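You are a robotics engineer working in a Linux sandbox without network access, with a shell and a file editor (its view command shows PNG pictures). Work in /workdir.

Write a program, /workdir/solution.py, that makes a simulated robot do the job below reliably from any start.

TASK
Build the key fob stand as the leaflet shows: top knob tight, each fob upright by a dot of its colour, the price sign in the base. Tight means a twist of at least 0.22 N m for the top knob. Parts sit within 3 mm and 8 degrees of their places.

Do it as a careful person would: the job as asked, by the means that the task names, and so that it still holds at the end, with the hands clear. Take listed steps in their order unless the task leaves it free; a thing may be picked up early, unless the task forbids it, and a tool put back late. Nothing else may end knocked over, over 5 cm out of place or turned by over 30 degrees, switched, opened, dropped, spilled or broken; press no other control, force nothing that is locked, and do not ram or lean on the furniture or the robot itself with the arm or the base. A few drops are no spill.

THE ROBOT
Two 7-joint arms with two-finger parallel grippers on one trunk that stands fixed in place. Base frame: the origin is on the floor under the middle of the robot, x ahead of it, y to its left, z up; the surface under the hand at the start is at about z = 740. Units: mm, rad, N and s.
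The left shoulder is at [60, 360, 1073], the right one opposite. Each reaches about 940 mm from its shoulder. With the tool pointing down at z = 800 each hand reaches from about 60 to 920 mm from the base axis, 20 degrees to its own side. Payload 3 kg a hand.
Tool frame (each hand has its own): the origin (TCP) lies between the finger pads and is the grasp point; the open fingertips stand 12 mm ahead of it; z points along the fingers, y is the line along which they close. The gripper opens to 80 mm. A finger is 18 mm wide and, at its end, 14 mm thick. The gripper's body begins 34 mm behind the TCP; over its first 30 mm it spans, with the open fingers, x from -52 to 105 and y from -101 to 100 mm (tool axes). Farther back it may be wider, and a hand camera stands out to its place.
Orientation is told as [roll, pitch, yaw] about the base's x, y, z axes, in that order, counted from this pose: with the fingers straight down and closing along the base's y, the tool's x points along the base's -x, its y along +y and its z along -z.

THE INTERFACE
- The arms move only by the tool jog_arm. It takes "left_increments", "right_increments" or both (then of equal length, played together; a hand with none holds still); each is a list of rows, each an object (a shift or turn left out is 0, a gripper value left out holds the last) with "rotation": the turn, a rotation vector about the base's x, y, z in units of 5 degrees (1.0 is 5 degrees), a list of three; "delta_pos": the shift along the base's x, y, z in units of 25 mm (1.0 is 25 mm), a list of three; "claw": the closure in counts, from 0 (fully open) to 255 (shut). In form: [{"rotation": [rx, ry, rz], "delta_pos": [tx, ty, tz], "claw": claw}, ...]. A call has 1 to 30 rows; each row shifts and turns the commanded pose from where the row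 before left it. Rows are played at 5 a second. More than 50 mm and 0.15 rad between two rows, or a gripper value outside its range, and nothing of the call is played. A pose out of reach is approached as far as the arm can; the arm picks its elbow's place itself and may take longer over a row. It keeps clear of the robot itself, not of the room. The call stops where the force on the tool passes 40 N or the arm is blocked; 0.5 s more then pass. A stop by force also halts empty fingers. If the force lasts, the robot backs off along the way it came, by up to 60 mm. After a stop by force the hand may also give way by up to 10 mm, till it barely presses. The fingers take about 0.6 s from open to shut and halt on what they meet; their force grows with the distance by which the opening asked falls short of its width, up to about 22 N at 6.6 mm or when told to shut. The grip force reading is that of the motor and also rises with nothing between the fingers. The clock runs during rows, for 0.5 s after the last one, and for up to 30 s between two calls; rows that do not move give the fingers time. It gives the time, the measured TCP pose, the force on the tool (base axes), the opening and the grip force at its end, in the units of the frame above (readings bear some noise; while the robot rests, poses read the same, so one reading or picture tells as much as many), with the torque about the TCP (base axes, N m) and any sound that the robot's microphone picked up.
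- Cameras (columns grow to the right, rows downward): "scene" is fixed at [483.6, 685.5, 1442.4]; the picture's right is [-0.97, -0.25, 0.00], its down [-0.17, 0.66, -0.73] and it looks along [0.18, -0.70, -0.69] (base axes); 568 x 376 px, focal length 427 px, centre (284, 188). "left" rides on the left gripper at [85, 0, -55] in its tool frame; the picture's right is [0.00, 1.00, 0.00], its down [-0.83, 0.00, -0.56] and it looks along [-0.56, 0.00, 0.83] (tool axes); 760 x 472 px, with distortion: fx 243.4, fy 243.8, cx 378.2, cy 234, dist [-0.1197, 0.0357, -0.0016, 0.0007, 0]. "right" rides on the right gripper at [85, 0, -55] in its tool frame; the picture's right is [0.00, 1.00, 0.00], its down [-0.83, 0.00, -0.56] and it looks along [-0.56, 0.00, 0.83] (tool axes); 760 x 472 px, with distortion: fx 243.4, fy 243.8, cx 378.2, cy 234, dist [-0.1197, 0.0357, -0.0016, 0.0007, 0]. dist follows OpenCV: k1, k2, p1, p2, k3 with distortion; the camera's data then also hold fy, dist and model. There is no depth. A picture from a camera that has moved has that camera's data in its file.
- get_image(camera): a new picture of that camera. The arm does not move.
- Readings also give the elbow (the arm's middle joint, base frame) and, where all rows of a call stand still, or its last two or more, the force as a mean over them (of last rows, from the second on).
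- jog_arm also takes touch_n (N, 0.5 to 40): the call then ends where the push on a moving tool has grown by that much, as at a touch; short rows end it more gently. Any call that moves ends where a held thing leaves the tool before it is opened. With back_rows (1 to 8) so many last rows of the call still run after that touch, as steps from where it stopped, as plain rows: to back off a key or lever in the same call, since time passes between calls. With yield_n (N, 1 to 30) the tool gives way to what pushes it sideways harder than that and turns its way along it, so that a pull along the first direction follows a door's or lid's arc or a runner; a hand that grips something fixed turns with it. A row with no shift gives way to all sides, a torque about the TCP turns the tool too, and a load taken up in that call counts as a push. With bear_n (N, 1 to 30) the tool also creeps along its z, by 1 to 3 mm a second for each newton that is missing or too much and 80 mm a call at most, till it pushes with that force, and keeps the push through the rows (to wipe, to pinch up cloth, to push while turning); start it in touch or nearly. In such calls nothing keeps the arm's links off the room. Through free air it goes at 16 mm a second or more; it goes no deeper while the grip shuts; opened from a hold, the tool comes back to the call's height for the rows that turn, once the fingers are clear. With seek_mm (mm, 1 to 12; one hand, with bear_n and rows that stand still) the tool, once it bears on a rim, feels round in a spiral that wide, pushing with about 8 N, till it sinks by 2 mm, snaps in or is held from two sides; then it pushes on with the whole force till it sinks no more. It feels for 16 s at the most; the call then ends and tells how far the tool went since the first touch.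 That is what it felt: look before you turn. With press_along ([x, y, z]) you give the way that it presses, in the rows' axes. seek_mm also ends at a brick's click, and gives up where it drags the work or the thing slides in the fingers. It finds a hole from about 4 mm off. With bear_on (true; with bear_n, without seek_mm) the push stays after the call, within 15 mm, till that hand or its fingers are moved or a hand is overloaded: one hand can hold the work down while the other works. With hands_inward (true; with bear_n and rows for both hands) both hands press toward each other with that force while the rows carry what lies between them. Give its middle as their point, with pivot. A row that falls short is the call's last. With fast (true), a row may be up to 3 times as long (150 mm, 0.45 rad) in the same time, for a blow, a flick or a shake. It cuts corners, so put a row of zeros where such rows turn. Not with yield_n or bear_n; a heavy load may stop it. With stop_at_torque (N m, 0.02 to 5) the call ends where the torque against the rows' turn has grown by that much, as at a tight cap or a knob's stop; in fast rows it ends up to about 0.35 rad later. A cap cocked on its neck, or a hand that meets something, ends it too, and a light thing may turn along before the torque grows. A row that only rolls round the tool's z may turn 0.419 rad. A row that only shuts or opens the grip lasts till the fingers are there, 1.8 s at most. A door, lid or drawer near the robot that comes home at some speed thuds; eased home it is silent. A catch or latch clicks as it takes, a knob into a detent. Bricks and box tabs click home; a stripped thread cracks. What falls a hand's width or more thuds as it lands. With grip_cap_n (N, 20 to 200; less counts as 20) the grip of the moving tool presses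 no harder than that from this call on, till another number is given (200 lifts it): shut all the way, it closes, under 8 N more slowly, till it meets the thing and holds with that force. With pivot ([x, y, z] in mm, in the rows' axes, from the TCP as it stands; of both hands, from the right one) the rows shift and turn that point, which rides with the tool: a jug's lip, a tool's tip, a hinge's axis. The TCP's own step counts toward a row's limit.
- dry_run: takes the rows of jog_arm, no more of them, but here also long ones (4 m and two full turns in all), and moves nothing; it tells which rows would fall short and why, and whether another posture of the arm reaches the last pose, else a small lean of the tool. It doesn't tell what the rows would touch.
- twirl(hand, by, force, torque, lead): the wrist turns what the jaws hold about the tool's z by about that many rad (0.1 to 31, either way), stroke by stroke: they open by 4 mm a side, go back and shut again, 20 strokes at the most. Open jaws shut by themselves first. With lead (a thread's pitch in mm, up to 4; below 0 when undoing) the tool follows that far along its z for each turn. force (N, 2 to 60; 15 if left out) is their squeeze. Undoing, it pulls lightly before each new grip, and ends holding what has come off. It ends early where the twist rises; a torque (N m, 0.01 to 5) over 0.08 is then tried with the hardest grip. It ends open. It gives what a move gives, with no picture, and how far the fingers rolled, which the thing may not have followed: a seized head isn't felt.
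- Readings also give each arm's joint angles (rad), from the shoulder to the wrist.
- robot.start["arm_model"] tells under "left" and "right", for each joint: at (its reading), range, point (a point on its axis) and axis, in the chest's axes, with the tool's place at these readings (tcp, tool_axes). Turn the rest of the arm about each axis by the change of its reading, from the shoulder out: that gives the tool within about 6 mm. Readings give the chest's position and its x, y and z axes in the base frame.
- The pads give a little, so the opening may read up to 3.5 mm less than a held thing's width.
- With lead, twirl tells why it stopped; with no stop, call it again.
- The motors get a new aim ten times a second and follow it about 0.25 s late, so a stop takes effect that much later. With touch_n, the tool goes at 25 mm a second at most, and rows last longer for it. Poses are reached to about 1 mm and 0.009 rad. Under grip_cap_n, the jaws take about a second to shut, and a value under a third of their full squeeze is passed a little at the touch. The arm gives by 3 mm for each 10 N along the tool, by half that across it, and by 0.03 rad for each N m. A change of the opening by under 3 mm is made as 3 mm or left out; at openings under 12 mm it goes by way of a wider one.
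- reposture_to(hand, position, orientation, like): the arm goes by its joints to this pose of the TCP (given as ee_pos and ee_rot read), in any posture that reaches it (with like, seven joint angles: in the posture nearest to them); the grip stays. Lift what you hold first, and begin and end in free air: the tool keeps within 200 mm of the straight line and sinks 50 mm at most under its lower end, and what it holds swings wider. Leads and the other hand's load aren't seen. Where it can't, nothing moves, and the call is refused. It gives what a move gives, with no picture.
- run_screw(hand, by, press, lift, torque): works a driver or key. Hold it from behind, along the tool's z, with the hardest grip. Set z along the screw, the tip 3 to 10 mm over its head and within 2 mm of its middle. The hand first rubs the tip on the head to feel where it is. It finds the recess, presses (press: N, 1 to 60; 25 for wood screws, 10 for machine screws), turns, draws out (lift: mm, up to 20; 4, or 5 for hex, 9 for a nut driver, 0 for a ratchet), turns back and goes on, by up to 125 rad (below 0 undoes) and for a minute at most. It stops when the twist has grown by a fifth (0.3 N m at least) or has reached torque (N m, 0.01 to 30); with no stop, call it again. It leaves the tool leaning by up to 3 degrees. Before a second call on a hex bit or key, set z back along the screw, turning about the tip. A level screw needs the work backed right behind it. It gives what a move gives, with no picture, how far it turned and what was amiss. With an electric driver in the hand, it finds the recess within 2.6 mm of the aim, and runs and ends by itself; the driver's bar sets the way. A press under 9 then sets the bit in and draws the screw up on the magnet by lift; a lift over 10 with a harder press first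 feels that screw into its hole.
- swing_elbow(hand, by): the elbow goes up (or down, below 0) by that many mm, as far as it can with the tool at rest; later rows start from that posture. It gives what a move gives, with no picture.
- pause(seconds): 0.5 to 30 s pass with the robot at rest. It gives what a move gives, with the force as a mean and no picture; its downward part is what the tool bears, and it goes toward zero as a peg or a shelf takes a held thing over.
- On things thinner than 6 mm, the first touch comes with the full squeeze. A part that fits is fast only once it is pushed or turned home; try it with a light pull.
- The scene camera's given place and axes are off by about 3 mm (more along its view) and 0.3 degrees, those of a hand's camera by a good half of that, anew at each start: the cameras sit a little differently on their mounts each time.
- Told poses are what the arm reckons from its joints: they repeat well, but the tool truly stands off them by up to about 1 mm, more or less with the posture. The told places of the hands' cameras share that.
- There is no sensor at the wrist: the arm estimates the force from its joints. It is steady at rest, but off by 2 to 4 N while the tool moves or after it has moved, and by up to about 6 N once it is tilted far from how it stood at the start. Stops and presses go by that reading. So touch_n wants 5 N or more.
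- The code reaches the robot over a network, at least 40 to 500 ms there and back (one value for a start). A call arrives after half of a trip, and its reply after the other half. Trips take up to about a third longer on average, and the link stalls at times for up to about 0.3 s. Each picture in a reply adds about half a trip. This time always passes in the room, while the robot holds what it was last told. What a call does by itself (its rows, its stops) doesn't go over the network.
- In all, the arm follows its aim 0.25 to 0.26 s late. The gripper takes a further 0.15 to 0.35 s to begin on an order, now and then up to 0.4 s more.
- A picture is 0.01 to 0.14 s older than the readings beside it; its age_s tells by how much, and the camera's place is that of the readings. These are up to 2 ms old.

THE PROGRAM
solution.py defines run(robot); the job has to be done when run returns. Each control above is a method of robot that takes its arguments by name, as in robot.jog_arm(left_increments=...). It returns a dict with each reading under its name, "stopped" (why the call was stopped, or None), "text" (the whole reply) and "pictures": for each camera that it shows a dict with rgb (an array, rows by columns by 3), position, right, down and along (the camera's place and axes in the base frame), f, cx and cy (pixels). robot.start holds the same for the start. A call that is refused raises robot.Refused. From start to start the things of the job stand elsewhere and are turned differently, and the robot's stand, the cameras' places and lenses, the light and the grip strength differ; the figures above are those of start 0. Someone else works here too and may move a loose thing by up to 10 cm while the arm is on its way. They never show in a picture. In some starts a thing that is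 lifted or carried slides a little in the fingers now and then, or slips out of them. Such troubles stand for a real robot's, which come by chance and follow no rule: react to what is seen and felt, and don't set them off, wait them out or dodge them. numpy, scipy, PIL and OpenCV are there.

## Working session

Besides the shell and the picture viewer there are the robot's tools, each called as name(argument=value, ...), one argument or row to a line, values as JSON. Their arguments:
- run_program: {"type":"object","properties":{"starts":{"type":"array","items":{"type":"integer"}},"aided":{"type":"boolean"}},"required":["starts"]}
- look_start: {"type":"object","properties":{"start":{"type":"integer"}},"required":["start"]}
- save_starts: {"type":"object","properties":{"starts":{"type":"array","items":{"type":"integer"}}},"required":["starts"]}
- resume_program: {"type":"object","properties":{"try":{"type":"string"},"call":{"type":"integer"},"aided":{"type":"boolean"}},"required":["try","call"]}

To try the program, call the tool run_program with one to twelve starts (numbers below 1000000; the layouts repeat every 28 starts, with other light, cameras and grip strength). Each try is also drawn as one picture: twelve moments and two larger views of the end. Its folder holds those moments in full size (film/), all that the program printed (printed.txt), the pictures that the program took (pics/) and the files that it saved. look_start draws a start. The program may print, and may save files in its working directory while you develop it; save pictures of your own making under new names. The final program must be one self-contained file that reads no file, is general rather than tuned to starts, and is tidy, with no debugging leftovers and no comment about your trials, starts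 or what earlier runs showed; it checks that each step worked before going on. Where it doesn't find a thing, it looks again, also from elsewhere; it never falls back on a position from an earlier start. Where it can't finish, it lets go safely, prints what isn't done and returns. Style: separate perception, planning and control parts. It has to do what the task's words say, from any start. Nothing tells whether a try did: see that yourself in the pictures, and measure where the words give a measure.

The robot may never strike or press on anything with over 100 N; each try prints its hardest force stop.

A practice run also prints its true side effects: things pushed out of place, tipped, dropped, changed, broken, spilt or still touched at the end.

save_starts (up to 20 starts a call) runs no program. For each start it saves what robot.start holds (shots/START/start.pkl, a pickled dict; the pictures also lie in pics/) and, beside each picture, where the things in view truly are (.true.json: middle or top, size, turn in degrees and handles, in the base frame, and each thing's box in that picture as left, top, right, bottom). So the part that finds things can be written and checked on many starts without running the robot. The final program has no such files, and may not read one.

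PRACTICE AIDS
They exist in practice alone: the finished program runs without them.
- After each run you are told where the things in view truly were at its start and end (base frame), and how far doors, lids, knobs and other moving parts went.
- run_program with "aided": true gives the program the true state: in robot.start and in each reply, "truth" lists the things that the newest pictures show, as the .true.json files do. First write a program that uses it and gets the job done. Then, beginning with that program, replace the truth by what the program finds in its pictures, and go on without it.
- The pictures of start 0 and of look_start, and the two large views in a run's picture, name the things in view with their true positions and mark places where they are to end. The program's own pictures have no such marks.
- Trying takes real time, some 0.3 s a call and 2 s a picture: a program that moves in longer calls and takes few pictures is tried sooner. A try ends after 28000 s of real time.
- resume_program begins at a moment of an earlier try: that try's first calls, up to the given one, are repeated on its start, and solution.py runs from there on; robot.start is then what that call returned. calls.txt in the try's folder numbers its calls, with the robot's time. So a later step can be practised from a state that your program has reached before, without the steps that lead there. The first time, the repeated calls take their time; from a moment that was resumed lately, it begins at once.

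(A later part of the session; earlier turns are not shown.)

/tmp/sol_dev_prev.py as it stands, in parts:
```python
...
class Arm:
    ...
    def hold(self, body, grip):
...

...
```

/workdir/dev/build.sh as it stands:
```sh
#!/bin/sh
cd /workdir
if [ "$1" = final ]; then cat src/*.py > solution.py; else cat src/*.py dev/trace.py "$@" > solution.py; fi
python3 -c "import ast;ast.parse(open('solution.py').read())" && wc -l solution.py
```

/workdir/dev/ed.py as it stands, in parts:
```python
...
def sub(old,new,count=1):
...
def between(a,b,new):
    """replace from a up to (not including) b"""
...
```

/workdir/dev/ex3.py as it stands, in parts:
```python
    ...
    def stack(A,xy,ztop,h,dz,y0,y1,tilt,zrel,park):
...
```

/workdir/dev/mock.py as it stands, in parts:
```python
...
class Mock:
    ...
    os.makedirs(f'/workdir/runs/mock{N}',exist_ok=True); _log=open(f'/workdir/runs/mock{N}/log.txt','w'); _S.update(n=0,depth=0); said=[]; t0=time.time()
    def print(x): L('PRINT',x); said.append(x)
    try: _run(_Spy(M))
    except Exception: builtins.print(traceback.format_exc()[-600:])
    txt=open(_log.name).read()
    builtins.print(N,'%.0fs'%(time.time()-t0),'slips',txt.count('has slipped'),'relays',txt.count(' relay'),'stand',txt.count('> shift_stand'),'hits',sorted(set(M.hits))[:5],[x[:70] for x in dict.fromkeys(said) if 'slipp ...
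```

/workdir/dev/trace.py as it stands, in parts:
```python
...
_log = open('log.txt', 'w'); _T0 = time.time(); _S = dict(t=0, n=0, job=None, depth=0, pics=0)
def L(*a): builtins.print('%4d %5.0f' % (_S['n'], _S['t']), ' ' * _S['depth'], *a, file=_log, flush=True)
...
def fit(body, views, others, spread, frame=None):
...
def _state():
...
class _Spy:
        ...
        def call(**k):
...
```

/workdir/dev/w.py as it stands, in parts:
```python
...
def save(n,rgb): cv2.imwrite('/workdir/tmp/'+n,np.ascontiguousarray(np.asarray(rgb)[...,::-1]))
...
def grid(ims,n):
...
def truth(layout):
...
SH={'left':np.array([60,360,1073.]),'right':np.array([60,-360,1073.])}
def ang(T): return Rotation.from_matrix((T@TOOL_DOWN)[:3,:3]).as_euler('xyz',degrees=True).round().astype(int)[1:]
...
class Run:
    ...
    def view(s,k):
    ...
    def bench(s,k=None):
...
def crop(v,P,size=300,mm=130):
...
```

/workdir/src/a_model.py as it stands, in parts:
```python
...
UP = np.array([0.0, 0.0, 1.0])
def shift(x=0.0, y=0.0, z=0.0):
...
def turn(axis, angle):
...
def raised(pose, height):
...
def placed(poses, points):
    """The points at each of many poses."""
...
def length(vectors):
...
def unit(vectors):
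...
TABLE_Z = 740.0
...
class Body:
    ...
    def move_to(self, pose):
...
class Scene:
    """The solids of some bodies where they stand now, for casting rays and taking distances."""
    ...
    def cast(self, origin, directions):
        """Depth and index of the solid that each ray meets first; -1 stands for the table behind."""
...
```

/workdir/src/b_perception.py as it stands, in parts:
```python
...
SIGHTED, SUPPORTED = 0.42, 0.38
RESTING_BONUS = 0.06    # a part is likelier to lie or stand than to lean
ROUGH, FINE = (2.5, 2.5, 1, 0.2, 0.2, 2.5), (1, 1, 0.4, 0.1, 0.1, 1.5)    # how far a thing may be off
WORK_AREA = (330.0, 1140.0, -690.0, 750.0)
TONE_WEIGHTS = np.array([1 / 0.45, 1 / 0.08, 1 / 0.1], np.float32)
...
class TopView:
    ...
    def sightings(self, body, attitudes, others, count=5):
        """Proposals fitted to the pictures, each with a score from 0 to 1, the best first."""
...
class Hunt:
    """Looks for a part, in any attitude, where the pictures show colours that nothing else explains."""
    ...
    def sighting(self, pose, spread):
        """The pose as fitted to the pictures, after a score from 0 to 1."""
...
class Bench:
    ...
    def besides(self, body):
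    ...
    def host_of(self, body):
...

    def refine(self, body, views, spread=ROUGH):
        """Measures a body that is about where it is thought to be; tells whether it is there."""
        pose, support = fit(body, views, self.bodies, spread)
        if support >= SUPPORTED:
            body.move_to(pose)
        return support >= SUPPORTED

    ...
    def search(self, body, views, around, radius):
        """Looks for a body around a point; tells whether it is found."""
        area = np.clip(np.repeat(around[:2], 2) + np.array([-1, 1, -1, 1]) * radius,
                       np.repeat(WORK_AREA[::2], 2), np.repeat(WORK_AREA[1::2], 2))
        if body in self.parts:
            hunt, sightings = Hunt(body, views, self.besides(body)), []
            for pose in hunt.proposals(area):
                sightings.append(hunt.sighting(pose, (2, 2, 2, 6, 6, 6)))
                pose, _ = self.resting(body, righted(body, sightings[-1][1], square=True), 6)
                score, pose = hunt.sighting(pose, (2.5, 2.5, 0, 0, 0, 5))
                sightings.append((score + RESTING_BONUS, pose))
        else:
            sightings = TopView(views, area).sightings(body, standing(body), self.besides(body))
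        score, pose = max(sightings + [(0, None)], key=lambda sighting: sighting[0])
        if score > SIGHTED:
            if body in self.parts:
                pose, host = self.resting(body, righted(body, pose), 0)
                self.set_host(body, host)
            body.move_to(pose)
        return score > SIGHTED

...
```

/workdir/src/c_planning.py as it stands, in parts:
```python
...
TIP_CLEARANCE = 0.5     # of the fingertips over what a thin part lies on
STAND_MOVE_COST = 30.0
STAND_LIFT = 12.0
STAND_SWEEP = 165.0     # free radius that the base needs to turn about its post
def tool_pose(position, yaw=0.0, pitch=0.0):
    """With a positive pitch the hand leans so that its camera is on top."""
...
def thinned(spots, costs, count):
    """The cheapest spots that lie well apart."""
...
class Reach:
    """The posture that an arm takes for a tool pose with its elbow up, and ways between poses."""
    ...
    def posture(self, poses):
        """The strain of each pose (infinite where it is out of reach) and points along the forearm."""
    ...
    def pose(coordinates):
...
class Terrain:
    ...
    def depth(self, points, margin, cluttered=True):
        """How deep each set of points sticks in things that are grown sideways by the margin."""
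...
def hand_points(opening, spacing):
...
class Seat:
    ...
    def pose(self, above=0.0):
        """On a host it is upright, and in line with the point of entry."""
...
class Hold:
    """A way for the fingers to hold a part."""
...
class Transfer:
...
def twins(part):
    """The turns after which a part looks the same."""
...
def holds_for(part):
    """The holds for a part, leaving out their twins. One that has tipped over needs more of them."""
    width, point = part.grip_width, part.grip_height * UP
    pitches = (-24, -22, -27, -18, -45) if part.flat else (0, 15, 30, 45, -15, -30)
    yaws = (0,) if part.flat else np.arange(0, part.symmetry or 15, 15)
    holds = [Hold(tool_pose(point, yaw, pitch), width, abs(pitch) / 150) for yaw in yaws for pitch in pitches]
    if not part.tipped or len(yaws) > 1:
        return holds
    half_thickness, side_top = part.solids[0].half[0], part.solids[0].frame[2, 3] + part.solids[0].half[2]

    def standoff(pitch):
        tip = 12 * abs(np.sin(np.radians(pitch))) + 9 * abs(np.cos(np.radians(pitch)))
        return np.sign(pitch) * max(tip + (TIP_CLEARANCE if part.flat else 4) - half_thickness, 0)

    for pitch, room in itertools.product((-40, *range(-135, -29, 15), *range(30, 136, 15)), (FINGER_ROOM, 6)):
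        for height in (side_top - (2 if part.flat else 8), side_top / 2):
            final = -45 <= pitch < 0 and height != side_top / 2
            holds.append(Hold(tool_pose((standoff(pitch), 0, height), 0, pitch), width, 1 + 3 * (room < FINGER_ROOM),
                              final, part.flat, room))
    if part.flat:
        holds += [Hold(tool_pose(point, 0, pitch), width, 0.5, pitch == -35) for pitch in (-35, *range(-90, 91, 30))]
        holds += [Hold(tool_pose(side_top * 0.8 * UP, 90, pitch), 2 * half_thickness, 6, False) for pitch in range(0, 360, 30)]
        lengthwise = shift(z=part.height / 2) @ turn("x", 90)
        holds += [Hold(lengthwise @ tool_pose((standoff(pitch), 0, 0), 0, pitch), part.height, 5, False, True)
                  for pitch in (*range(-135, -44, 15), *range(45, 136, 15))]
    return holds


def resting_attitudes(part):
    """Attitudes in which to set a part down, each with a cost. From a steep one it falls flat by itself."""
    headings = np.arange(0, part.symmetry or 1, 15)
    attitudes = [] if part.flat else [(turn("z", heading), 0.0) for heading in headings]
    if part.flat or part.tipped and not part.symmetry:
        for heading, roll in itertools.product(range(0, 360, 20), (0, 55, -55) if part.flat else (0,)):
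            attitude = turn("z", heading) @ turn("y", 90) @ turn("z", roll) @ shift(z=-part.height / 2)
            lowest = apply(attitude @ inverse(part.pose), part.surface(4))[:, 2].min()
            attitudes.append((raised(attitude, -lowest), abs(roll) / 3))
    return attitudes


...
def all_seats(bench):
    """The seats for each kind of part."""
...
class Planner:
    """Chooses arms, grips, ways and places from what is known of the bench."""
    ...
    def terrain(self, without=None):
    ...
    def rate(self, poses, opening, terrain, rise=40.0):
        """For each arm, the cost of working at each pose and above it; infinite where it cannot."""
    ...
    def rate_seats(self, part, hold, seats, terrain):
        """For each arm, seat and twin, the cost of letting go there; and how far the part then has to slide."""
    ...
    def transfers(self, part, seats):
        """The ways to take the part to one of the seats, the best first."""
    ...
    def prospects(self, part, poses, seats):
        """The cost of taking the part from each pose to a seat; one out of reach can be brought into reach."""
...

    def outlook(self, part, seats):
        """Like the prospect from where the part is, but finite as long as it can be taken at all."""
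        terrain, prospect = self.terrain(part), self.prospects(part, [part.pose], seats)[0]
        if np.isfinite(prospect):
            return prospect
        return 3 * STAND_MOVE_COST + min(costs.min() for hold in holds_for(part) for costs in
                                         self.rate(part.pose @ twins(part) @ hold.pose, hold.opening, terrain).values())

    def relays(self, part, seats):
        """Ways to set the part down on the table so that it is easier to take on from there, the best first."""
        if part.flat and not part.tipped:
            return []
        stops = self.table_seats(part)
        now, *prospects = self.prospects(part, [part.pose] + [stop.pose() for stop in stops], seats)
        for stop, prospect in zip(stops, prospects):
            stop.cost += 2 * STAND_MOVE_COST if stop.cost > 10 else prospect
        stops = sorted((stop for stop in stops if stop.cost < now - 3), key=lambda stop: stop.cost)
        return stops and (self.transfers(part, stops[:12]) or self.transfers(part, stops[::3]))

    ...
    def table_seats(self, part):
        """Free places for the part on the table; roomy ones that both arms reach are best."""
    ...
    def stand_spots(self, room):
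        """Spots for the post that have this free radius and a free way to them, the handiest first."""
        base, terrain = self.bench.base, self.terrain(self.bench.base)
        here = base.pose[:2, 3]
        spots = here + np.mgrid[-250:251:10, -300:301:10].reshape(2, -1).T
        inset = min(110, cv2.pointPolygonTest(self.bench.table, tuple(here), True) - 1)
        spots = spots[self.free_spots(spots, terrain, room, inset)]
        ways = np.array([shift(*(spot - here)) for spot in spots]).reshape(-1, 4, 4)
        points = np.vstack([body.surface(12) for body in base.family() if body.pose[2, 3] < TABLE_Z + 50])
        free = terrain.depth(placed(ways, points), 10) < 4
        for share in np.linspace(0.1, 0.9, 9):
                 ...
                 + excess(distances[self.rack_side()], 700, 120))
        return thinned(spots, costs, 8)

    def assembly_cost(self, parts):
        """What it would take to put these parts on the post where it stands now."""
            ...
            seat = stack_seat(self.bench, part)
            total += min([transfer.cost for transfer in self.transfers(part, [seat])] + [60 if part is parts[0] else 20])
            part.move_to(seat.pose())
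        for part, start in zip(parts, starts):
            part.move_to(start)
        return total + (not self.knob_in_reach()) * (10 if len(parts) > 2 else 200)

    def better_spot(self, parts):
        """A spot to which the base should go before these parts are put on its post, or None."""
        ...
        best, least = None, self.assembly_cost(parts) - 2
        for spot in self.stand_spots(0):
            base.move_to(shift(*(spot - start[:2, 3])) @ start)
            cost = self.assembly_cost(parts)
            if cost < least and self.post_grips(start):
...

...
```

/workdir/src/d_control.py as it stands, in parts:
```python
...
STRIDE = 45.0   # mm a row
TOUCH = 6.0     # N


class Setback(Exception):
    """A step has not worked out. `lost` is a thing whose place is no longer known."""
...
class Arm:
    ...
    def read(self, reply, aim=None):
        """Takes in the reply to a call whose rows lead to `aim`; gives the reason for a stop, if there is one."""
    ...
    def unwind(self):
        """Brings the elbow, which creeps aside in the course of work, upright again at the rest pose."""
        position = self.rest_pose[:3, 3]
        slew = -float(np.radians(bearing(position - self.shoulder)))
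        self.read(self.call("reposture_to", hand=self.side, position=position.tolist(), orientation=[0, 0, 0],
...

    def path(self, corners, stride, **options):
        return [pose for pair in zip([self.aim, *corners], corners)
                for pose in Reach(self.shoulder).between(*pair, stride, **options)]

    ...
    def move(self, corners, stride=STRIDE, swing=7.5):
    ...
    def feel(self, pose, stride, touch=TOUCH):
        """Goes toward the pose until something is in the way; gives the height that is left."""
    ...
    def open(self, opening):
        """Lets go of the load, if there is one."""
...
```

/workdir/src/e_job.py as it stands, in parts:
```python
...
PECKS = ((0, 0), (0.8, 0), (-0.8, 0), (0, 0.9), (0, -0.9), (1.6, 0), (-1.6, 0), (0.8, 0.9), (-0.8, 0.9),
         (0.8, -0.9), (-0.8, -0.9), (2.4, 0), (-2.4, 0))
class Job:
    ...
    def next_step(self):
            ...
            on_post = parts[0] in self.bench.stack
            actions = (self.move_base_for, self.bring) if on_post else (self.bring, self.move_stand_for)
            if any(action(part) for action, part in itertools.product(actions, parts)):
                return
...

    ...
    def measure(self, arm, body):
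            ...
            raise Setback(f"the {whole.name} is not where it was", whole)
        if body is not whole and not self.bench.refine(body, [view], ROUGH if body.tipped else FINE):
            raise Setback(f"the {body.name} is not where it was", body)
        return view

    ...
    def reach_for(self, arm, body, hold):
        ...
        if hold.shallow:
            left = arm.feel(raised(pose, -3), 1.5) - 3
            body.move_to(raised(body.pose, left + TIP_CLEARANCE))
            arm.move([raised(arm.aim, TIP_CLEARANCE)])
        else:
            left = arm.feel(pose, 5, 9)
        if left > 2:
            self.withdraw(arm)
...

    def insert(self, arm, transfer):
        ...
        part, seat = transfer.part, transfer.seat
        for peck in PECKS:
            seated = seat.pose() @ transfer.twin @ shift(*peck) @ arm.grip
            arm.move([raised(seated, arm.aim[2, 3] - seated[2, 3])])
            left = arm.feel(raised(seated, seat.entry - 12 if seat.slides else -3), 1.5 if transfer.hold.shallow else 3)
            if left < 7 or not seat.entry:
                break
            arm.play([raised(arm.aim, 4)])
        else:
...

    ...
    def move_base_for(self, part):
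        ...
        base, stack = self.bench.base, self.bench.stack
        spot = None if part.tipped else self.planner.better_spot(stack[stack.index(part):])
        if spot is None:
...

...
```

```bash
cd /workdir; W=200 dev/lg 020_start47 219 262 | grep -v " rep "; echo; W=200 dev/lg 020_start43 297 318 | grep -v " rep "
```

```text
220 = choose -> T(right red fob c9.9 pick[539.8 -233.2 781.9 -0.1 -24.2 167.2] place[645.2 -149.6 826. 0. -24. 73.7] drop0)
224 fit refine rack pic 41 [545.4 -297.5 739.5 0.1 0.2 -13.] d [0.16 0.44 0.81 -0.03 -0.04 -0.12] sup 0.73 pres 0.92
224 fit refine red fob pic 41 [540.3 -232.8 743.9 0.1 0.2 -13.] d [0.4 -0.16 0.15 0 0 0.01] sup 0.29 pres 0.42
224 PRINT Trying again, as the red fob is not where it was.
224 > find rack
231 search rack pic 43 2 True [545.4 -298. 747.] z [0.0, 0.0, 1.0] xz -0.00 None
231 > find red fob
237 search red fob pic 45 2 True [539.8 -232.9 776.3] z [0.0, -0.0, 1.0] xz 0.00 rack
239 = choose -> T(right red fob c10.2 pick[539.8 -232.9 781.3 0 -24. 166.9] place[645.2 -149.6 826. 0. -24. 73.7] drop0)
242 fit refine rack pic 46 [545.7 -297.6 739.6 0.1 0.2 -13.] d [0.26 0.44 -0.36 0.15 0.12 -0.15] sup 0.74 pres 0.94
242 fit refine red fob pic 46 [540.6 -232. 742.1 -0.1 -0.2 166.8] d [0.38 0.51 0 0 0. 0.03] sup 0.00 pres 0.53
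242 PRINT Trying again, as the red fob is not where it was.
242 > find rack
249 search rack pic 48 2 True [545.5 -298.1 747.] z [0.0, -0.0, 1.0] xz -0.00 None
249 > find red fob
255 search red fob pic 50 2 True [539.6 -233.4 776.7] z [0.0, -0.0, 1.0] xz 0.00 rack
257 = choose -> T(right red fob c11.6 pick[539.6 -233.4 781.7 0 -24. 165.7] place[645.2 -149.6 826. 0. -24. 73.7] drop0)
261 fit refine rack pic 51 [545.5 -297.6 739.5 0.1 0.2 -13.] d [0.02 0.53 -0.5 0.16 0.19 -0.09] sup 0.73 pres 0.93
261 fit refine red fob pic 51 [538.8 -232.3 742.7 -0.1 -0.2 165.6] d [-0.9 0.62 0.29 0. -0.01 0.05] sup 0.54 pres 0.49

297 = choose -> T(right blue fob c9.8 pick[604.1 -135.8 783.3 -0.2 -27.2 -180.] place[583. 166.2 827.1 0. -27. -28.9] drop0)
300 fit refine rack pic 48 [624.2 -135.9 739.8 0.2 -0.2 -0.2] d [0.25 -0.18 -0.46 0.02 -0.37 -0.12] sup 0.74 pres 0.94
300 fit refine blue fob pic 48 [604.2 -135.8 743.7 0.2 -0.2 -0.2] d [0. 0. 0. 0. 0. 0.] sup 0.00 pres 0.36
300 PRINT Trying again, as the blue fob is not where it was.
300 > find rack
309 search rack pic 50 2 True [624.1 -137. 747.] z [0.0, 0.0, 1.0] xz -0.00 None
309 > find blue fob
315 search blue fob pic 52 2 True [605.2 -136. 772.5] z [0.0, -0.0, 1.0] xz 0.00 rack
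317 = choose -> T(right blue fob c13.4 pick[605.2 -136. 777.5 0 -22. 176.3] place[583. 166.2 827.1 0 -22. -28.9] drop0)
```

```bash
cd /workdir; W=170 dev/lg 020_start43 319 334 a| grep -v " rep "; echo;  W=230 dev/lg 020_start43 388 435 | grep -v " rep "; cat > dev/t16.py <<'E'
exec(open('/workdir/dev/w.py').read())
# t16.py run:pic:body ...
ims=[]
for a in sys.argv[1:]:
    n,k,b,*mm=a.split(':'); r=Run(n); B=r.bench(int(k)); v=r.view(int(k)); b=B.bodies[int(b)] if b.isdigit() else min([x for x in B.bodies if x.name.startswith(b)],key=lambda x:length(x.middle-v.hand.pose[:3,3]))
    ims.append(crop(v,b.middle,400,float(mm[0]) if mm else 150))
save('a.png',grid(ims,min(len(ims),3)))
E
python3 dev/t16.py 020_start47:41:red 020_start43:48:blue 020_start43:54:blue
```

```text
319 jog r 1 [605.3 -136.4 828.3] [0.2 -22.1 175.9] F [1.6 0.9 0.8] Tz -0.03 w 42.0 
320 pic 53 right
320 fit refine rack pic 53 [623.7 -136.2 739.8 0.2 -0.2 0.2] d [-0.4 0.82 -0.16 0.24 -0.22 0.2] sup 0.71 pres 0.95
320 fit refine blue fob pic 53 [603.2 -135.9 738.6 -0.3 0.2 177.2] d [-1.68 -0.71 0.39 0 -0.01 0.7] sup 0.78 pres 0.96
321 jog r 1 [603.1 -136.1 828.2] [-0.2 -21.8 177.1] F [2. 3. -0.3] Tz -0.08 w 42.0 
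322 jog r 11 {t9} [603.5 -136.6 777.] [-0.2 -21.8 177.1] F [0.7 1.7 0.6] Tz -0.01 w 42.0 
322 = feel [603.2 -135.9 777.6 0. -22. 177.2] -> -0.63
323 jog r 1 [602.8 -136.3 777.] [0.1 -22. 177.3] F [-0.3 0.9 -0.6] Tz -0.13 w 27.4 
324 jog r 7 [602.7 -136.1 799.] [0.1 -22. 177.3] F [1.3 1. -0.7] Tz -0.11 w 27.4 
325 jog r 30 [523.4 128.2 830.7] [-8.2 -15. -3.4] F [0. 0. -1.3] Tz -0.23 w 27.4 
326 jog r 5 [582.6 166.8 854.5] [-0.2 -22.1 -28.9] F [-0.3 0.3 -1.3] Tz -0.16 w 27.4 
327 pic 54 right
327 fit refine base pic 54 [649.6 128. 739.1 0.4 0.4 16.5] d [0.66 -1.81 -0.47 -0.13 0.25 0.11] sup 0.80 pres 0.92
327 fit refine large tier pic 54 [650.4 127.8 783.1 -0.4 0.3 -74.] d [0.04 -0.04 -0.05 -0.08 0.03 -0.15] sup 0.79 pres 0.97
327 fit grip_seen blue fob pic 54 [583.1 165.8 821.4 -0.4 -0.3 -28.9] d [-0.34 0.48 5.26 0.22 0.12 0.11] sup 0.88 pres 
327 fit grip_seen blue fob pic 54 [583.4 165.7 821.3 -0.4 -0.6 -28.7] d [-0.61 0.48 5.21 0.21 0.45 0.29] sup 0.88 pres 
328 jog r 1 [583.4 164.8 854.5] [0.4 -21.5 -29.1] F [1.6 0.9 -0.3] Tz -0.14 w 27.4 
329 jog r 13 {t6.0} [584.3 164.4 831.8] [0.4 -21.5 -29.2] F [0.6 2.1 0.2] Tz 0.00 w 27.4 STOP 10  touch
330 jog r 1 [584.4 164.3 833.7] [0.4 -21.5 -29.1] F [1.2 0.2 -0.5] Tz -0.05 w 27.4 
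331 jog r 6 {t6.0} [584.5 164.7 831.6] [0.4 -21.5 -29.1] F [1.6 0.2 0.9] Tz 0.01 w 27.4 STOP 3  touch
331 = feel [584. 164.4 817.8 0.3 -21.8 -29.2] -> 13.83
332 jog r 1 [584.3 164.2 836.3] [0.4 -21.5 -29.1] F [0.5 0.3 -1.7] Tz -0.20 w 27.4 
333 jog r 1 [584.3 164.3 836.2] [0.3 -22.2 -29.6] F [1. 0.3 -0.6] Tz -0.15 w 27.4 
334 jog r 7 {t6.0} [584.2 164.4 827.7] [0.3 -22.2 -29.6] F [1.1 -0.1 -0.4] Tz -0.05 w 27.4 STOP 5  touch

388 jog r 5 {t6.0} [582.7 165. 832.9] [0.3 -21.9 -29.6] F [0.2 0.4 0.8] Tz -0.18 w 27.4 STOP 2  touch
388 = feel [581.9 165.6 817.8 0.3 -21.8 -29.2] -> 15.13
390 PRINT Trying again, as the blue fob does not go into its place.
391 jog r 30 [618.5 -84.8 808.1] [8.3 -14.7 150.5] F [1.7 2.6 0.3] Tz -0.08 w 0.0 STOP 30  the held thing left the tool; the commanded pose is now the measured one 
391 PRINT Trying again, as the blue fob has slipped from the fingers.
391 > find blue fob
398 search blue fob pic 56 2 True [608.6 -60.1 757.6] z [-0.82, 0.58, 0.0] xz 1.00 rack
407 search blue fob pic 59 3 True [608.3 -59.9 757.6] z [-0.82, 0.58, 0.0] xz 1.00 rack
407 = choose -> None
411 = choose -> T(left blue fob c16.9 pick[611.6 -62.2 768.5 0 15. -35.3] place[570.7 316.1 754.4 0. 15. -80.] drop0)H([10.9 0. 30.] z[-1. 0. 0.3] w28+14 shallow) relay
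414 fit refine rack pic 60 [623.4 -135.5 740.1 0.1 0.1 -0.1] d [-0.28 0.73 0.22 -0.11 0.35 -0.31] sup 0.81 pres 0.93
414 fit refine blue fob pic 60 [636.6 -78.5 757.4 -42.2 -89.6 6.8] d [0.35 0.26 -0.25 0.06 0.06 0.21] sup 0.83 pres 0.92
416 jog l 19 {t6.0} [612.3 -60.9 768.7] [-0.3 15.5 -35.4] F [-0.6 -0.5 1.5] Tz 0.21 w 42.0 STOP 19  touch
418 jog l 4 {t6.0} [612.3 -60.9 768.6] [-0.3 15.4 -35.4] F [-0.5 -0.2 0.9] Tz 0.16 w 42.0 STOP 4  touch
418 = feel [612.2 -61.2 765.5 -0.3 15.3 -35.4] -> 3.13
425 jog l 13 {t6.0} [570.6 315.4 757.2] [-0.1 15. -80.3] F [-0.6 0.5 1.] Tz 0.24 w 26.9 STOP 12  touch
427 jog l 6 {t6.0} [570.4 315.6 757.2] [-0.1 15.1 -80.3] F [-0.1 -0.1 1.4] Tz 0.22 w 26.9 STOP 4  touch
427 = feel [570.7 316.1 750.9 0. 15.1 -80.] -> 6.28
432 = choose -> T(left blue fob c9.7 pick[570.7 316.1 755.3 0 45. 100.] place[573.7 170.3 817.7 0. -45. -29.] drop0)H([11.8 0 30.] z[-0.7 0. -0.7] w28+14 shallow)
```

View /workdir/tmp/a.png

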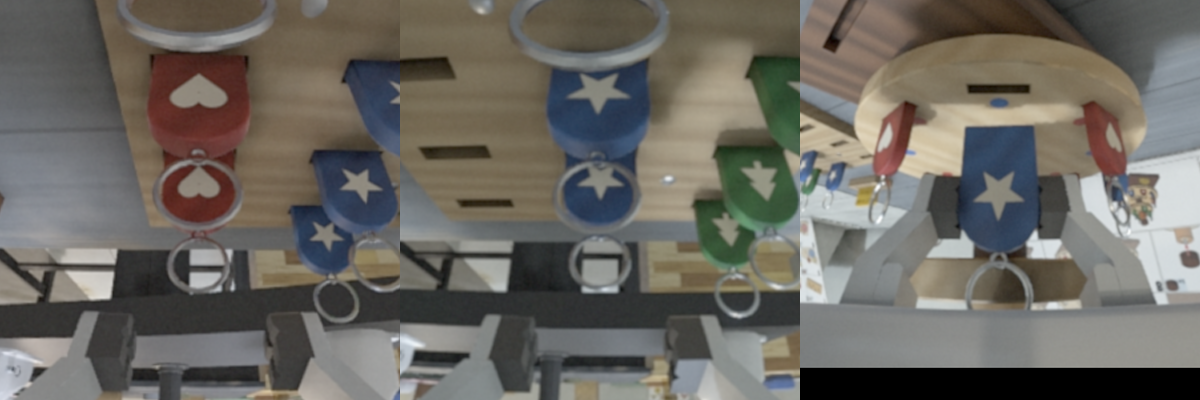

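```bash
cd /workdir; cat > tmp/e1.py <<'E'
exec(open('/workdir/dev/ed.py').read())
between('''        position = self.rest_pose[:3, 3]
''','''
    def path(''','''        self.read(self.call("reposture_to", hand=self.side, position=self.rest_pose[:3, 3].tolist(),
                            orientation=[0, 0, 0], like=REST_JOINTS))
''')
sub('''TOUCH = 6.0     # N
''','''TOUCH = 6.0     # N
REST_JOINTS = [-0.5, -0.6, 0.0, 2.6, 0.0, 1.1, -0.5]    # rad
''')
sub('''        if body is not whole and not self.bench.refine(body, [view], ROUGH if body.tipped else FINE):
            raise Setback(f"the {body.name} is not where it was", body)
''','''        # What sits on another thing may be hidden by its neighbours; it is known well enough from that thing.
        if body is not whole and not self.bench.refine(body, [view]) and body.tipped:
            raise Setback(f"the {body.name} is not where it was", body)
''')
between('''    def refine(self''','''        if support >= SUPPORTED:
            body.move_to(pose)''','''    def refine(self, body, views):
        """Measures a body that is about where it is thought to be; tells whether it is there."""
        pose, support = fit(body, views, self.bodies, LYING if body.tipped else FINE if self.host_of(body) else ROUGH)
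''')
sub('''ROUGH, FINE = (2.5, 2.5, 1, 0.2, 0.2, 2.5), (1, 1, 0.4, 0.1, 0.1, 1.5)    # how far a thing may be off
''','''# How far a thing may be off, along and about each axis.
ROUGH, FINE, LYING = (2.5, 2.5, 1, 0.2, 0.2, 2.5), (1, 1, 0.4, 0.1, 0.1, 1.5), (2.5, 2.5, 0, 0, 0, 5)
''')
sub('hunt.sighting(pose, (2.5, 2.5, 0, 0, 0, 5))','hunt.sighting(pose, LYING)')
sub('''            left = arm.feel(raised(pose, -3), 1.5) - 3
            body.move_to(raised(body.pose, left + TIP_CLEARANCE))
            arm.move([raised(arm.aim, TIP_CLEARANCE)])
        else:
            left = arm.feel(pose, 5, 9)
        if left > 2:''','''            left = arm.feel(raised(pose, -3), 1.5) - 3
            body.move_to(raised(body.pose, left + TIP_CLEARANCE))
            arm.move([raised(arm.aim, TIP_CLEARANCE)])
        else:
            left = arm.feel(pose, 5, 9)
        if left > 3:''')
sub('''        for peck in PECKS:
''','''        rim = 0.0
        for peck in PECKS:
''')
sub('''            if left < 7 or not seat.entry:
                break
''','''            if left < max(7, min(rim - 3, 11)) or not seat.entry:
                break
            rim = rim or left
''')
E
python3 tmp/e1.py && dev/build.sh; cat tmp/mockB.txt | tail -3 | cut -c1-300; cat > dev/t17.py <<'E'
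exec(open('/workdir/dev/w.py').read())
# top-down picture of the end state of mock/real runs
def topview(B,size=420,c=None,span=700,hand=None):
    c=B.base.middle if c is None else c
    g=np.stack(np.meshgrid(c[0]-np.linspace(-span/2,span/2,size),c[1]-np.linspace(-span/2,span/2,size),indexing='ij'),-1).reshape(-1,2)
    o=np.r_[c[:2],1e5]; sc=Scene(B.bodies+([hand] if hand else [])); d,s=sc.cast(o,unit(np.c_[g,np.full(len(g),TABLE_Z)]-o))
    pal=np.array([(90,95,105),(30,30,30),(255,255,255),(110,70,45),(215,180,120),(240,120,30),(240,220,40),(220,30,30),(50,90,230),(40,170,60),(10,10,10),(90,70,40),(200,200,200)])
    im=pal[sc.colours[s]].reshape(size,size,3).astype(np.uint8); e=ndimage.morphological_gradient(s.reshape(size,size),2)>0; im[e]=im[e]*.6
    px=lambda P:np.int32((c[:2]-P)[:,::-1]*size/span+size/2)
    cv2.polylines(im,[px(B.table)],True,(255,255,255))
    for P,h in B.clutter: cv2.polylines(im,[px(P)],True,(0,0,0))
    return im
if __name__=='__main__':
    ims=[]
    for n in sys.argv[1:]:
        r=Run(n); B=r.bench(); ims.append(topview(B)); print(n,'base',B.base.pose[:2,3],[(b.name,b.middle,b.tipped,getattr(B.host_of(b),'name',None)) for b in [B.bodies[i] for i in r.d['end']['todo'][:1]]])
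    save('a.png',grid(ims,min(3,len(ims))))
E
python3 - <<'E'
s=open('/workdir/dev/mock.py').read()
s=s.replace("    txt=open(_log.name)","    b=_S['job'].bench; pickle.dump(dict(states=[],clutter=b.clutter,table=b.table,end=_state()),open(f'/workdir/runs/mock{N}/states.pkl','wb'))\n    txt=open(_log.name)")
s=s.replace("    def print(x): L('PRINT',x); said.append(x)","    def print(x):\n        L('PRINT',x); said.append(x)\n        if x.startswith('Trying again, as no arm'): raise Setback('dead end')")
open('/workdir/dev/mock.py','w').write(s)
E
for a in "0 35 39" "2 357 362" "3 334 339" "5 247 252"; do W=150 dev/lg mock$a a | sed 's/F \[0 0 0\] Tz 0.00//'; echo; done; pkill -f mock.py; (timeout 550 python3 dev/mock.py 0,4 0.2 | cut -c1-100 & timeout 550 sh -c 'python3 dev/mock.py 21; python3 dev/mock.py 2 0.2' | cut -c1-100; wait)
```

```text
2122 solution.py
4 123s slips 2 relays 0 stand 0 hits [] ['Trying again, as no arm can take the orange sleeve to its place.', 'Stopped, as the work does not get on.', 'Not done: orange sleeve not in place, knob not in place, red fob not i']
5 237s slips 5 relays 3 stand 6 hits [(251, 'knob')] []
6 204s slips 2 relays 2 stand 4 hits [] []
35 jog r 1 [587. 245.5 788.] [0. -15. 45.]  w 31.50000014924504 
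36 jog r 4 [587. 245.5 794.] [0. -15. 45.]  w 31.50000014924504 
37 jog r 26 [625. 207.5 794.] [0 -15. 45.]  w 0.0 left the tool 
37 PRINT Trying again, as the long sleeve has slipped from the fingers.
37 > find long sleeve
38 jog r 28 [390. -540. 1080.] [0. 0 0.]  w 0.0 
39 dry 9 ok

357 jog r 6 {t9} [762.2 -217.5 778.] [0 -18. -4.6]  w 64.0 
357 = feel [762.2 -217.5 778. 0. -18. -4.6] -> 0.00
358 jog r 1 [762.2 -217.5 778.] [0 -18. -4.6]  w 49.50000038092401 
359 jog r 6 [762.2 -217.5 794.] [0 -18. -4.6]  w 49.50000038092401 
360 jog r 21 [758.2 -79.2 794.] [2. -13. 85.1]  w 0.0 left the tool 
360 PRINT Trying again, as the sign has slipped from the fingers.
360 > find sign
362 jog r 18 [729.8 -91.6 910.] [0 0. 21.8]  w 0.0 

334 jog r 1 [693.6 -73.2 986.] [0 0. 114.4]  w 49.88235294117647 
335 jog r 6 {t9} [693.6 -73.2 959.] [0 0. 114.4]  w 49.88235294117647 
335 = feel [693.6 -73.2 959. 0. 0. 114.4] -> 0.00
336 jog r 1 [693.6 -73.2 959.] [0 0. 114.4]  w 35.49093203889811 
337 jog r 27 [693.6 -73.2 974.] [0. 0. 83.1]  w 0.0 left the tool 
337 PRINT Trying again, as the base has slipped from the fingers.
337 > find base
339 jog r 19 [666.3 -85.6 991.5] [0 0. 24.4]  w 0.0 

247 jog r 1 [766.5 -45.2 986.] [0. 0 151.5]  w 49.88235294117647 
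248 jog r 6 {t9} [766.5 -45.2 959.] [0. 0. 151.5]  w 49.88235294117647 
248 = feel [766.5 -45.2 959. 0. 0. 151.5] -> 0.00
249 jog r 1 [766.5 -45.2 959.] [0. 0. 151.5]  w 35.498638540104366 
250 jog r 30 [766.5 -45.2 974.] [0 0. 64.1]  w 0.0 left the tool 
250 PRINT Trying again, as the base has slipped from the fingers.
250 > find base
252 jog r 17 [739.1 -57.4 972.] [0. 0. 24.]  w 0.0 

21 38s slips 0 relays 0 stand 1 hits [] ['Trying again, as no arm can take the orange sleeve to its 
2 205s slips 4 relays 1 stand 3 hits [(361, 'sign')] ['Trying again, as no arm can take the sign to 
0 336s slips 3 relays 1 stand 1 hits [(37, 'long sleeve')] ['Trying again, as no arm can take the re
4 31s slips 2 relays 0 stand 0 hits [] ['Trying again, as no arm can take the orange sleeve to its p
```

```bash
cd /workdir; python3 dev/t17.py mock21 mock0 mock2 mock4; for n in 21 0 2 4; do W=210 dev/lg mock$n | grep -v "^[0-9]* \(dry\|= feel\|jog\)" | tail -12 | grep -v "finish\|Not done\|Stopped" | tail -7; echo; done
```

```text
mock21 base [729.71 -83.72] [('orange sleeve', array([878.06,  14.33, 762.  ]), False, None)]
mock0 base [639.02  11.72] [('red fob', array([ 710.42, -172.99,  754.  ]), True, None)]
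mock2 base [658.97 111.09] [('sign', array([752.96, -88.5 , 765.  ]), True, None)]
mock4 base [769.23 122.09] [('orange sleeve', array([638.69, 222.03, 756.  ]), True, None)]
19 > shift_stand right H([0. 0. 184.] z[0.3 0. -1.] w14+14) [729.7 -83.7 740. 0 0 -6.2]
31 = choose -> T(left large tier c5.2 pick[906.2 206.6 772. 0 -30. -30.6] place[729.7 -83.7 923.7 0. -30. -6.2] drop108)
46 = choose -> T(right long sleeve c0.9 pick[722.2 84.2 788. 0 -15. 60.] place[729.7 -83.7 926.8 0 -15. 68.8] drop65)
59 = choose -> T(right small tier c1.4 pick[864.3 -259.6 772. 0 30. 154.9] place[729.7 -83.7 923.7 0. 30. 158.8] drop24)
70 = choose -> None
70 = choose -> None
70 PRINT Trying again, as no arm can take the orange sleeve to its place.

313 = choose -> None
313 = stand_goal red fob -> None
315 = choose -> T(right sign c3.7 pick[709.2 -354.6 778. 0. -27. 166.6] place[524.3 39.3 786. 0. -27. -13.5] drop0)
325 = choose -> None
325 = choose -> None
325 = stand_goal red fob -> None
325 PRINT Trying again, as no arm can take the red fob to its place.

360 > find sign
365 search sign pic 0 2 True [753. -88.5 765.] z [-0.94, 0.35, 0.0] xz -0.00 None
371 search sign pic 0 3 True [753. -88.5 765.] z [-0.94, 0.35, 0.0] xz -0.00 None
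371 = choose -> None
371 = choose -> None
371 = stand_goal sign -> None
371 PRINT Trying again, as no arm can take the sign to its place.

82 PRINT Trying again, as the orange sleeve has slipped from the fingers.
82 > find orange sleeve
87 search orange sleeve pic 0 2 True [638.7 222. 756.] z [0.67, 0.74, 0.0] xz -1.00 None
93 search orange sleeve pic 0 3 True [638.7 222. 756.] z [0.67, 0.74, 0.0] xz -1.00 None
93 = choose -> None
93 = choose -> None
93 PRINT Trying again, as no arm can take the orange sleeve to its place.
```

View /workdir/tmp/a.png

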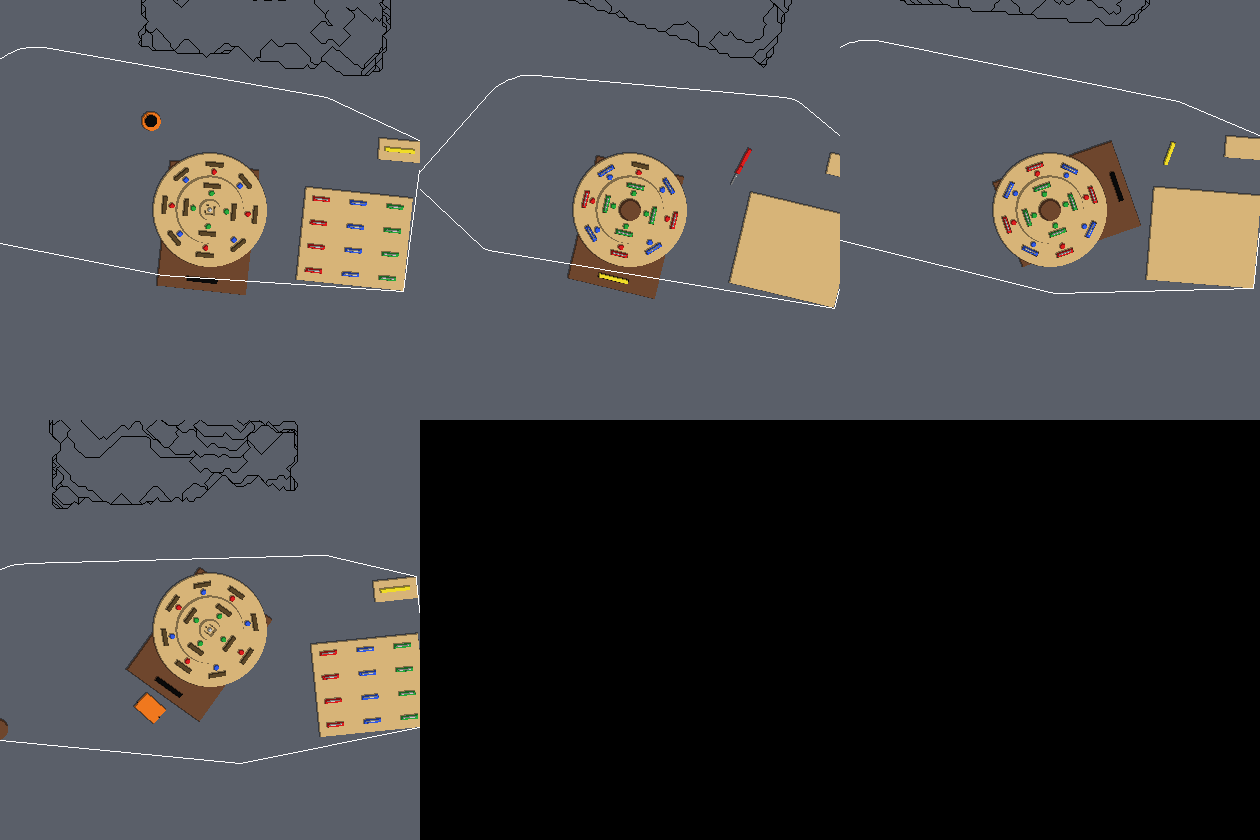

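```bash
cd /workdir; cat > tmp/e1.py <<'E'
exec(open('/workdir/dev/ed.py').read())
sub('(0, 55, -55) if part.flat','(0, 68, -68) if part.flat')
sub('''        lengthwise = shift(z=part.height / 2) @ turn("x", 90)
        holds += [Hold(lengthwise @ tool_pose((standoff(pitch), 0, 0), 0, pitch), part.height, 5, False, True)
                  for pitch in (*range(-135, -44, 15), *range(45, 136, 15))]
    return holds
''','''    lengthwise = shift(z=part.height / 2) @ turn("x", 90)
    pitches = (*range(-135, -44, 15), *range(45, 136, 15))
    return holds + [Hold(lengthwise @ tool_pose((standoff(pitch), 0, 0), 0, pitch), part.height, 5, False, part.flat)
                    for pitch in pitches if part.flat or abs(pitch) == 90]
''')
E
python3 tmp/e1.py; cat > tmp/t.py <<'E'
exec(open('/workdir/dev/w.py').read())
for n in ('mock21','mock0','mock2','mock4'):
    r=Run(n); B=r.bench(); P=Planner(B,SH); p=B.bodies[r.d['end']['todo'][0]]; seats=all_seats(B)[p.name]; T=P.terrain(p)
    if n=='mock21':
        for h in holds_for(p):
            pk=P.rate(p.pose@twins(p)@h.pose,h.opening,T); pl,d=P.rate_seats(p,h,seats,T)
            print(ang(h.pose),{k:(round(pk[k].min(),1),round(pl[k].min(),1)) for k in pk}, d.min(), seats[0].entry)
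    print(n,len(P.transfers(p,seats)),[round(t.cost) for t in P.relays(p,seats)[:3]],len(P.table_seats(p)))
E
python3 tmp/t.py; for s in 43 52; do W=140 dev/lg 019_start$s | grep "left the tool\|search" | head -2; done
```

```text
[0 0] {'left': (np.float64(inf), np.float64(inf)), 'right': (np.float64(inf), np.float64(0.7))} 0.0 42.0
[15  0] {'left': (np.float64(inf), np.float64(0.8)), 'right': (np.float64(inf), np.float64(0.7))} 0.0 42.0
[30  0] {'left': (np.float64(inf), np.float64(0.7)), 'right': (np.float64(inf), np.float64(0.7))} 0.0 42.0
[45  0] {'left': (np.float64(inf), np.float64(0.7)), 'right': (np.float64(inf), np.float64(0.7))} 0.0 42.0
[-15   0] {'left': (np.float64(inf), np.float64(0.7)), 'right': (np.float64(inf), np.float64(0.7))} 0.0 42.0
[-30   0] {'left': (np.float64(inf), np.float64(0.7)), 'right': (np.float64(inf), np.float64(0.7))} 0.0 42.0
mock21 0 [] 8
mock0 0 [] 432
mock2 0 [89, 89, 89] 432
mock4 0 [8, 8, 8] 152
118 jog l 29 [598.3 248.3 847.4] [-0.4 0.1 14.8] F [-0.3 -0.4 -1.1] Tz 0.11 w 0.0 STOP 16  the held thing left the tool; the commanded pose 
125 search orange sleeve pic 25 2 True [590.3 209.7 755.9] z [0.22, 0.98, 0.0] xz -1.00 None
71 jog l 28 [715.4 274. 855.7] [0.2 -14.8 -93.] F [-1.1 0.7 0.7] Tz 0.04 w 0.0 STOP 15  the held thing left the tool; the commanded pose is 
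78 search long sleeve pic 18 2 True [645.7 310.7 756.8] z [-0.97, 0.25, 0.03] xz -1.00 None
```

```bash
cd /workdir; cat > tmp/t.py <<'E'
exec(open('/workdir/dev/w.py').read())
R=Reach(SH['left'])
for d in (800,830,860,880,900,920):
    print(d,[(p,float(R.posture(tool_pose((60+d,360,778),0,p)[None])[0][0].round(1))) for p in (0,15,30,45,55,60)])
r=Run('mock0'); B=r.bench(); P=Planner(B,SH); p=B.bodies[r.d['end']['todo'][0]]; seats=all_seats(B)[p.name]; T=P.terrain(p)
for h in holds_for(p):
    pk=P.rate(p.pose@twins(p)@h.pose,h.opening,T)
    if min(v.min() for v in pk.values())<1e9: print(h.pose[:3,3],h.pose[:3,2],h.width,{k:v.min() for k,v in pk.items()})
import json
D=[]
for n in range(28):
    T=truth(n)
    for k,v in T.items():
        if 'sleeve' in k or 'tier' in k or 'knob' in k or 'sign' in k: D.append((round(min(length(np.array(v[0]['centre'][:2])-s[:2]) for s in SH.values())),n,k))
print(sorted(D)[::-1][:14])
E
python3 tmp/t.py
```

```text
800 [(0, inf), (15, inf), (30, inf), (45, inf), (55, inf), (60, inf)]
830 [(0, inf), (15, inf), (30, inf), (45, inf), (55, inf), (60, inf)]
860 [(0, inf), (15, inf), (30, inf), (45, inf), (55, inf), (60, inf)]
880 [(0, inf), (15, inf), (30, inf), (45, inf), (55, inf), (60, inf)]
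900 [(0, inf), (15, inf), (30, inf), (45, inf), (55, inf), (60, inf)]
920 [(0, inf), (15, inf), (30, inf), (45, inf), (55, inf), (60, inf)]
[ 0.   0.  25.6] [-0. -1. -0.] 7.0 {'left': np.float64(inf), 'right': np.float64(1.0333333015441895)}
[ 0.   0.  25.6] [0. 1. 0.] 7.0 {'left': np.float64(inf), 'right': np.float64(1.0340576920739109)}
[(888, 21, 'orange sleeve'), (882, 10, 'small tier'), (881, 6, 'long sleeve'), (878, 24, 'small tier'), (877, 5, 'large tier'), (875, 15, 'small tier'), (863, 26, 'large tier'), (862, 21, 'large tier'), (859, 7, 'small tier'), (849, 9, 'long sleeve'), (846, 8, 'small tier'), (845, 18, 'small tier'), (844, 13, 'small tier'), (832, 4, 'small tier')]
```

```bash
cd /workdir; cat > tmp/t.py <<'E'
exec(open('/workdir/dev/w.py').read())
R=Reach(SH['left'])
for d in (800,830,860,880,900,920):
    print(d,[(p,float(R.posture(tool_pose((60+d,360,778),0,-p)[None])[0][0].round(1))) for p in (0,15,30,45,55,60,65)])
r=Run('mock0'); B=r.bench(); P=Planner(B,SH); p=B.bodies[r.d['end']['todo'][0]]; seats=all_seats(B)[p.name]; T=P.terrain(p)
st=P.table_seats(p); print([(round(t.cost),t.seat.cost) for t in P.transfers(p,st)][:5])
print(truth(21)['orange sleeve'])
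E
python3 tmp/t.py
```

```text
800 [(0, inf), (15, 0.0), (30, 3.0), (45, 4.0), (55, 4.0), (60, 4.0), (65, 4.0)]
830 [(0, inf), (15, 1.2), (30, 1.5), (45, 4.0), (55, 4.0), (60, 4.0), (65, 4.0)]
860 [(0, inf), (15, inf), (30, 1.3), (45, 4.2), (55, 4.2), (60, 4.4), (65, 4.8)]
880 [(0, inf), (15, inf), (30, inf), (45, 5.4), (55, 5.5), (60, 5.9), (65, inf)]
900 [(0, inf), (15, inf), (30, inf), (45, inf), (55, inf), (60, inf), (65, inf)]
920 [(0, inf), (15, inf), (30, inf), (45, inf), (55, inf), (60, inf), (65, inf)]
[]
[{'name': 'orange sleeve', 'centre': [879.0, 16.0, 762.0], 'size': [32.0, 32.0, 44.0], 'yaw': 51.0, 'tilt': 0, 'foot_top_z': [740.0, 784.0], 'box': [289, 160, 299, 179]}]
```

```bash
cd /workdir; cat > tmp/e1.py <<'E'
exec(open('/workdir/dev/ed.py').read())
sub('''        holds += [Hold(tool_pose(side_top * 0.8 * UP, 90, pitch), 2 * half_thickness, 6, False) for pitch in range(0, 360, 30)]
''','''        holds += [Hold(tool_pose(side_top * 0.7 * UP, 90, pitch) @ shift(z=-10), 2 * half_thickness, 6, False)
                  for pitch in range(0, 360, 30)]
''')
E
python3 tmp/e1.py; cat > tmp/t.py <<'E'
exec(open('/workdir/dev/w.py').read())
r=Run('mock0'); B=r.bench(); P=Planner(B,SH); p=B.bodies[r.d['end']['todo'][0]]; seats=all_seats(B)[p.name]; T=P.terrain(p)
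print([(round(t.cost),t.seat.cost) for t in P.relays(p,seats)][:3])
r=Run('mock21'); B=r.bench(); P=Planner(B,SH); p=B.bodies[r.d['end']['todo'][0]]; seats=all_seats(B)[p.name]; T=P.terrain(p)
h=holds_for(p)[3]; Q=p.pose@twins(p)@h.pose; s,l=P.reach['left'].posture(Q); print(s); print(T.depth(l,55,False)); print(T.depth(placed(Q,hand_points(46,8)),0,False))
for y in range(140,180,5): print(y,P.reach['left'].posture(tool_pose(Q[0,:3,3],y,45)[None])[0],P.reach['left'].posture(tool_pose(Q[0,:3,3]+40*UP,y,45)[None])[0])
E
python3 tmp/t.py
```

```text
[(89, 82.66666666666667), (89, 82.66666666666667), (89, 82.66666666666667)]
[ inf  inf  inf  inf  inf  inf  inf  inf  inf  inf  inf 4.99  inf  inf  inf  inf  inf  inf  inf  inf  inf  inf  inf  inf  inf  inf  inf  inf  inf  inf  inf  inf  inf  inf  inf  inf  inf  inf  inf
  inf  inf  inf  inf  inf  inf  inf  inf  inf]
[-184.37 -184.37 -184.37 -184.37 -184.37 -184.37 -184.37 -175.17 -160.05 -145.91 -126.36 -124.37  -40.37   15.63   30.63   30.63   15.08    4.59  -15.23  -43.   -111.59 -135.02 -184.37 -184.37
  345.44  346.48  355.37  355.37  329.03  334.06  300.56  271.62  254.58  140.37  140.37  140.37  140.37  140.37  140.37  140.37  140.37  140.37  140.37  140.37  199.4   201.52  202.49  262.46]
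[-23.15 -23.15 -23.15 -23.15 -23.15 -23.15 -23.15 -16.89  12.81  12.81  60.51  60.51  70.08  40.59  63.6   49.03  23.86  55.32  65.69  12.81  12.81  -2.04 -23.15 -23.15 316.23 353.93 400.51 402.91
 348.91 279.42 279.42 210.37 210.37 210.37 210.37 210.37 210.37 210.37 210.37 210.37 210.37 210.37 210.37 210.37 210.37 210.37 210.37 240.53]
140 [inf] [inf]
145 [inf] [inf]
150 [inf] [inf]
155 [6.17] [5.41]
160 [5.75] [4.97]
165 [4.98] [4.14]
170 [4.18] [3.29]
175 [3.53] [2.61]
```

```bash
cd /workdir; cat > tmp/e1.py <<'E'
exec(open('/workdir/dev/ed.py').read())
between('''    def outlook(self''','''    def relays(''','''    def pick_cost(self, part):
        """The cost of taking the part up in any way at all."""
        terrain = self.terrain(part)
        rated = [self.rate(part.pose @ twins(part) @ hold.pose, hold.opening, terrain) for hold in holds_for(part)]
        return min(costs[side].min() for costs in rated for side in costs)

    def outlook(self, part, seats):
        """Like the prospect from where the part is, but finite as long as it can be taken up."""
        prospect = self.prospects(part, [part.pose], seats)[0]
        return prospect if np.isfinite(prospect) else 3 * STAND_MOVE_COST + self.pick_cost(part)

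''')
sub('''            total += min([transfer.cost for transfer in self.transfers(part, [seat])] + [60 if part is parts[0] else 20])
''','''            costs = [transfer.cost for transfer in self.transfers(part, [seat])]
            total += min(costs or [RELAY_COST + self.pick_cost(part), DEAD_END_COST])
''')
sub('''(10 if len(parts) > 2 else 200)''','''(10 if len(parts) > 2 else 2 * DEAD_END_COST)''')
sub('''STAND_MOVE_COST = 30.0
''','''STAND_MOVE_COST, RELAY_COST, DEAD_END_COST = 30.0, 25.0, 150.0
''')
sub('''        for spot in self.stand_spots(0):
            base.move_to(shift(*(spot - start[:2, 3])) @ start)
''','''        for count, spot in enumerate(self.stand_spots(0)):
            if count >= 8 and least < DEAD_END_COST - 2:
                break
            base.move_to(shift(*(spot - start[:2, 3])) @ start)
''')
sub('''        return thinned(spots, costs, 8)

    def assembly''','''        return thinned(spots, costs, 24)

    def assembly''')
sub('''            actions = (self.move_base_for, self.bring) if on_post else (self.bring, self.move_stand_for)
''','''            actions = [self.bring, self.move_base_for if on_post else self.move_stand_for]
            if on_post and not parts[0].tipped:
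                actions.reverse()
''')
sub('''None if part.tipped else self.planner.better_spot(''','''self.planner.better_spot(''')
sub('''            hunt, sightings = Hunt(body, views, self.besides(body)), []
''','''            hunt, sightings = Hunt(body, views, self.besides(body)), []
            if self.host_of(body) and not body.tipped:
                score, pose = hunt.sighting(body.pose, FINE)
                sightings.append((score + 2 * RESTING_BONUS, pose))
''')
E
python3 tmp/e1.py; dev/build.sh;  (nohup sh -c 'python3 dev/mock.py 21,10,5,6,8,18 > tmp/mockA.txt 2>&1; python3 dev/mock.py 0:12 0.2 1 >> tmp/mockA.txt 2>&1' >/dev/null 2>&1 &) ; (nohup sh -c 'python3 dev/mock.py 7:24 0.2 > tmp/mockB.txt 2>&1' >/dev/null 2>&1 &)
```

```text
2134 solution.py
```

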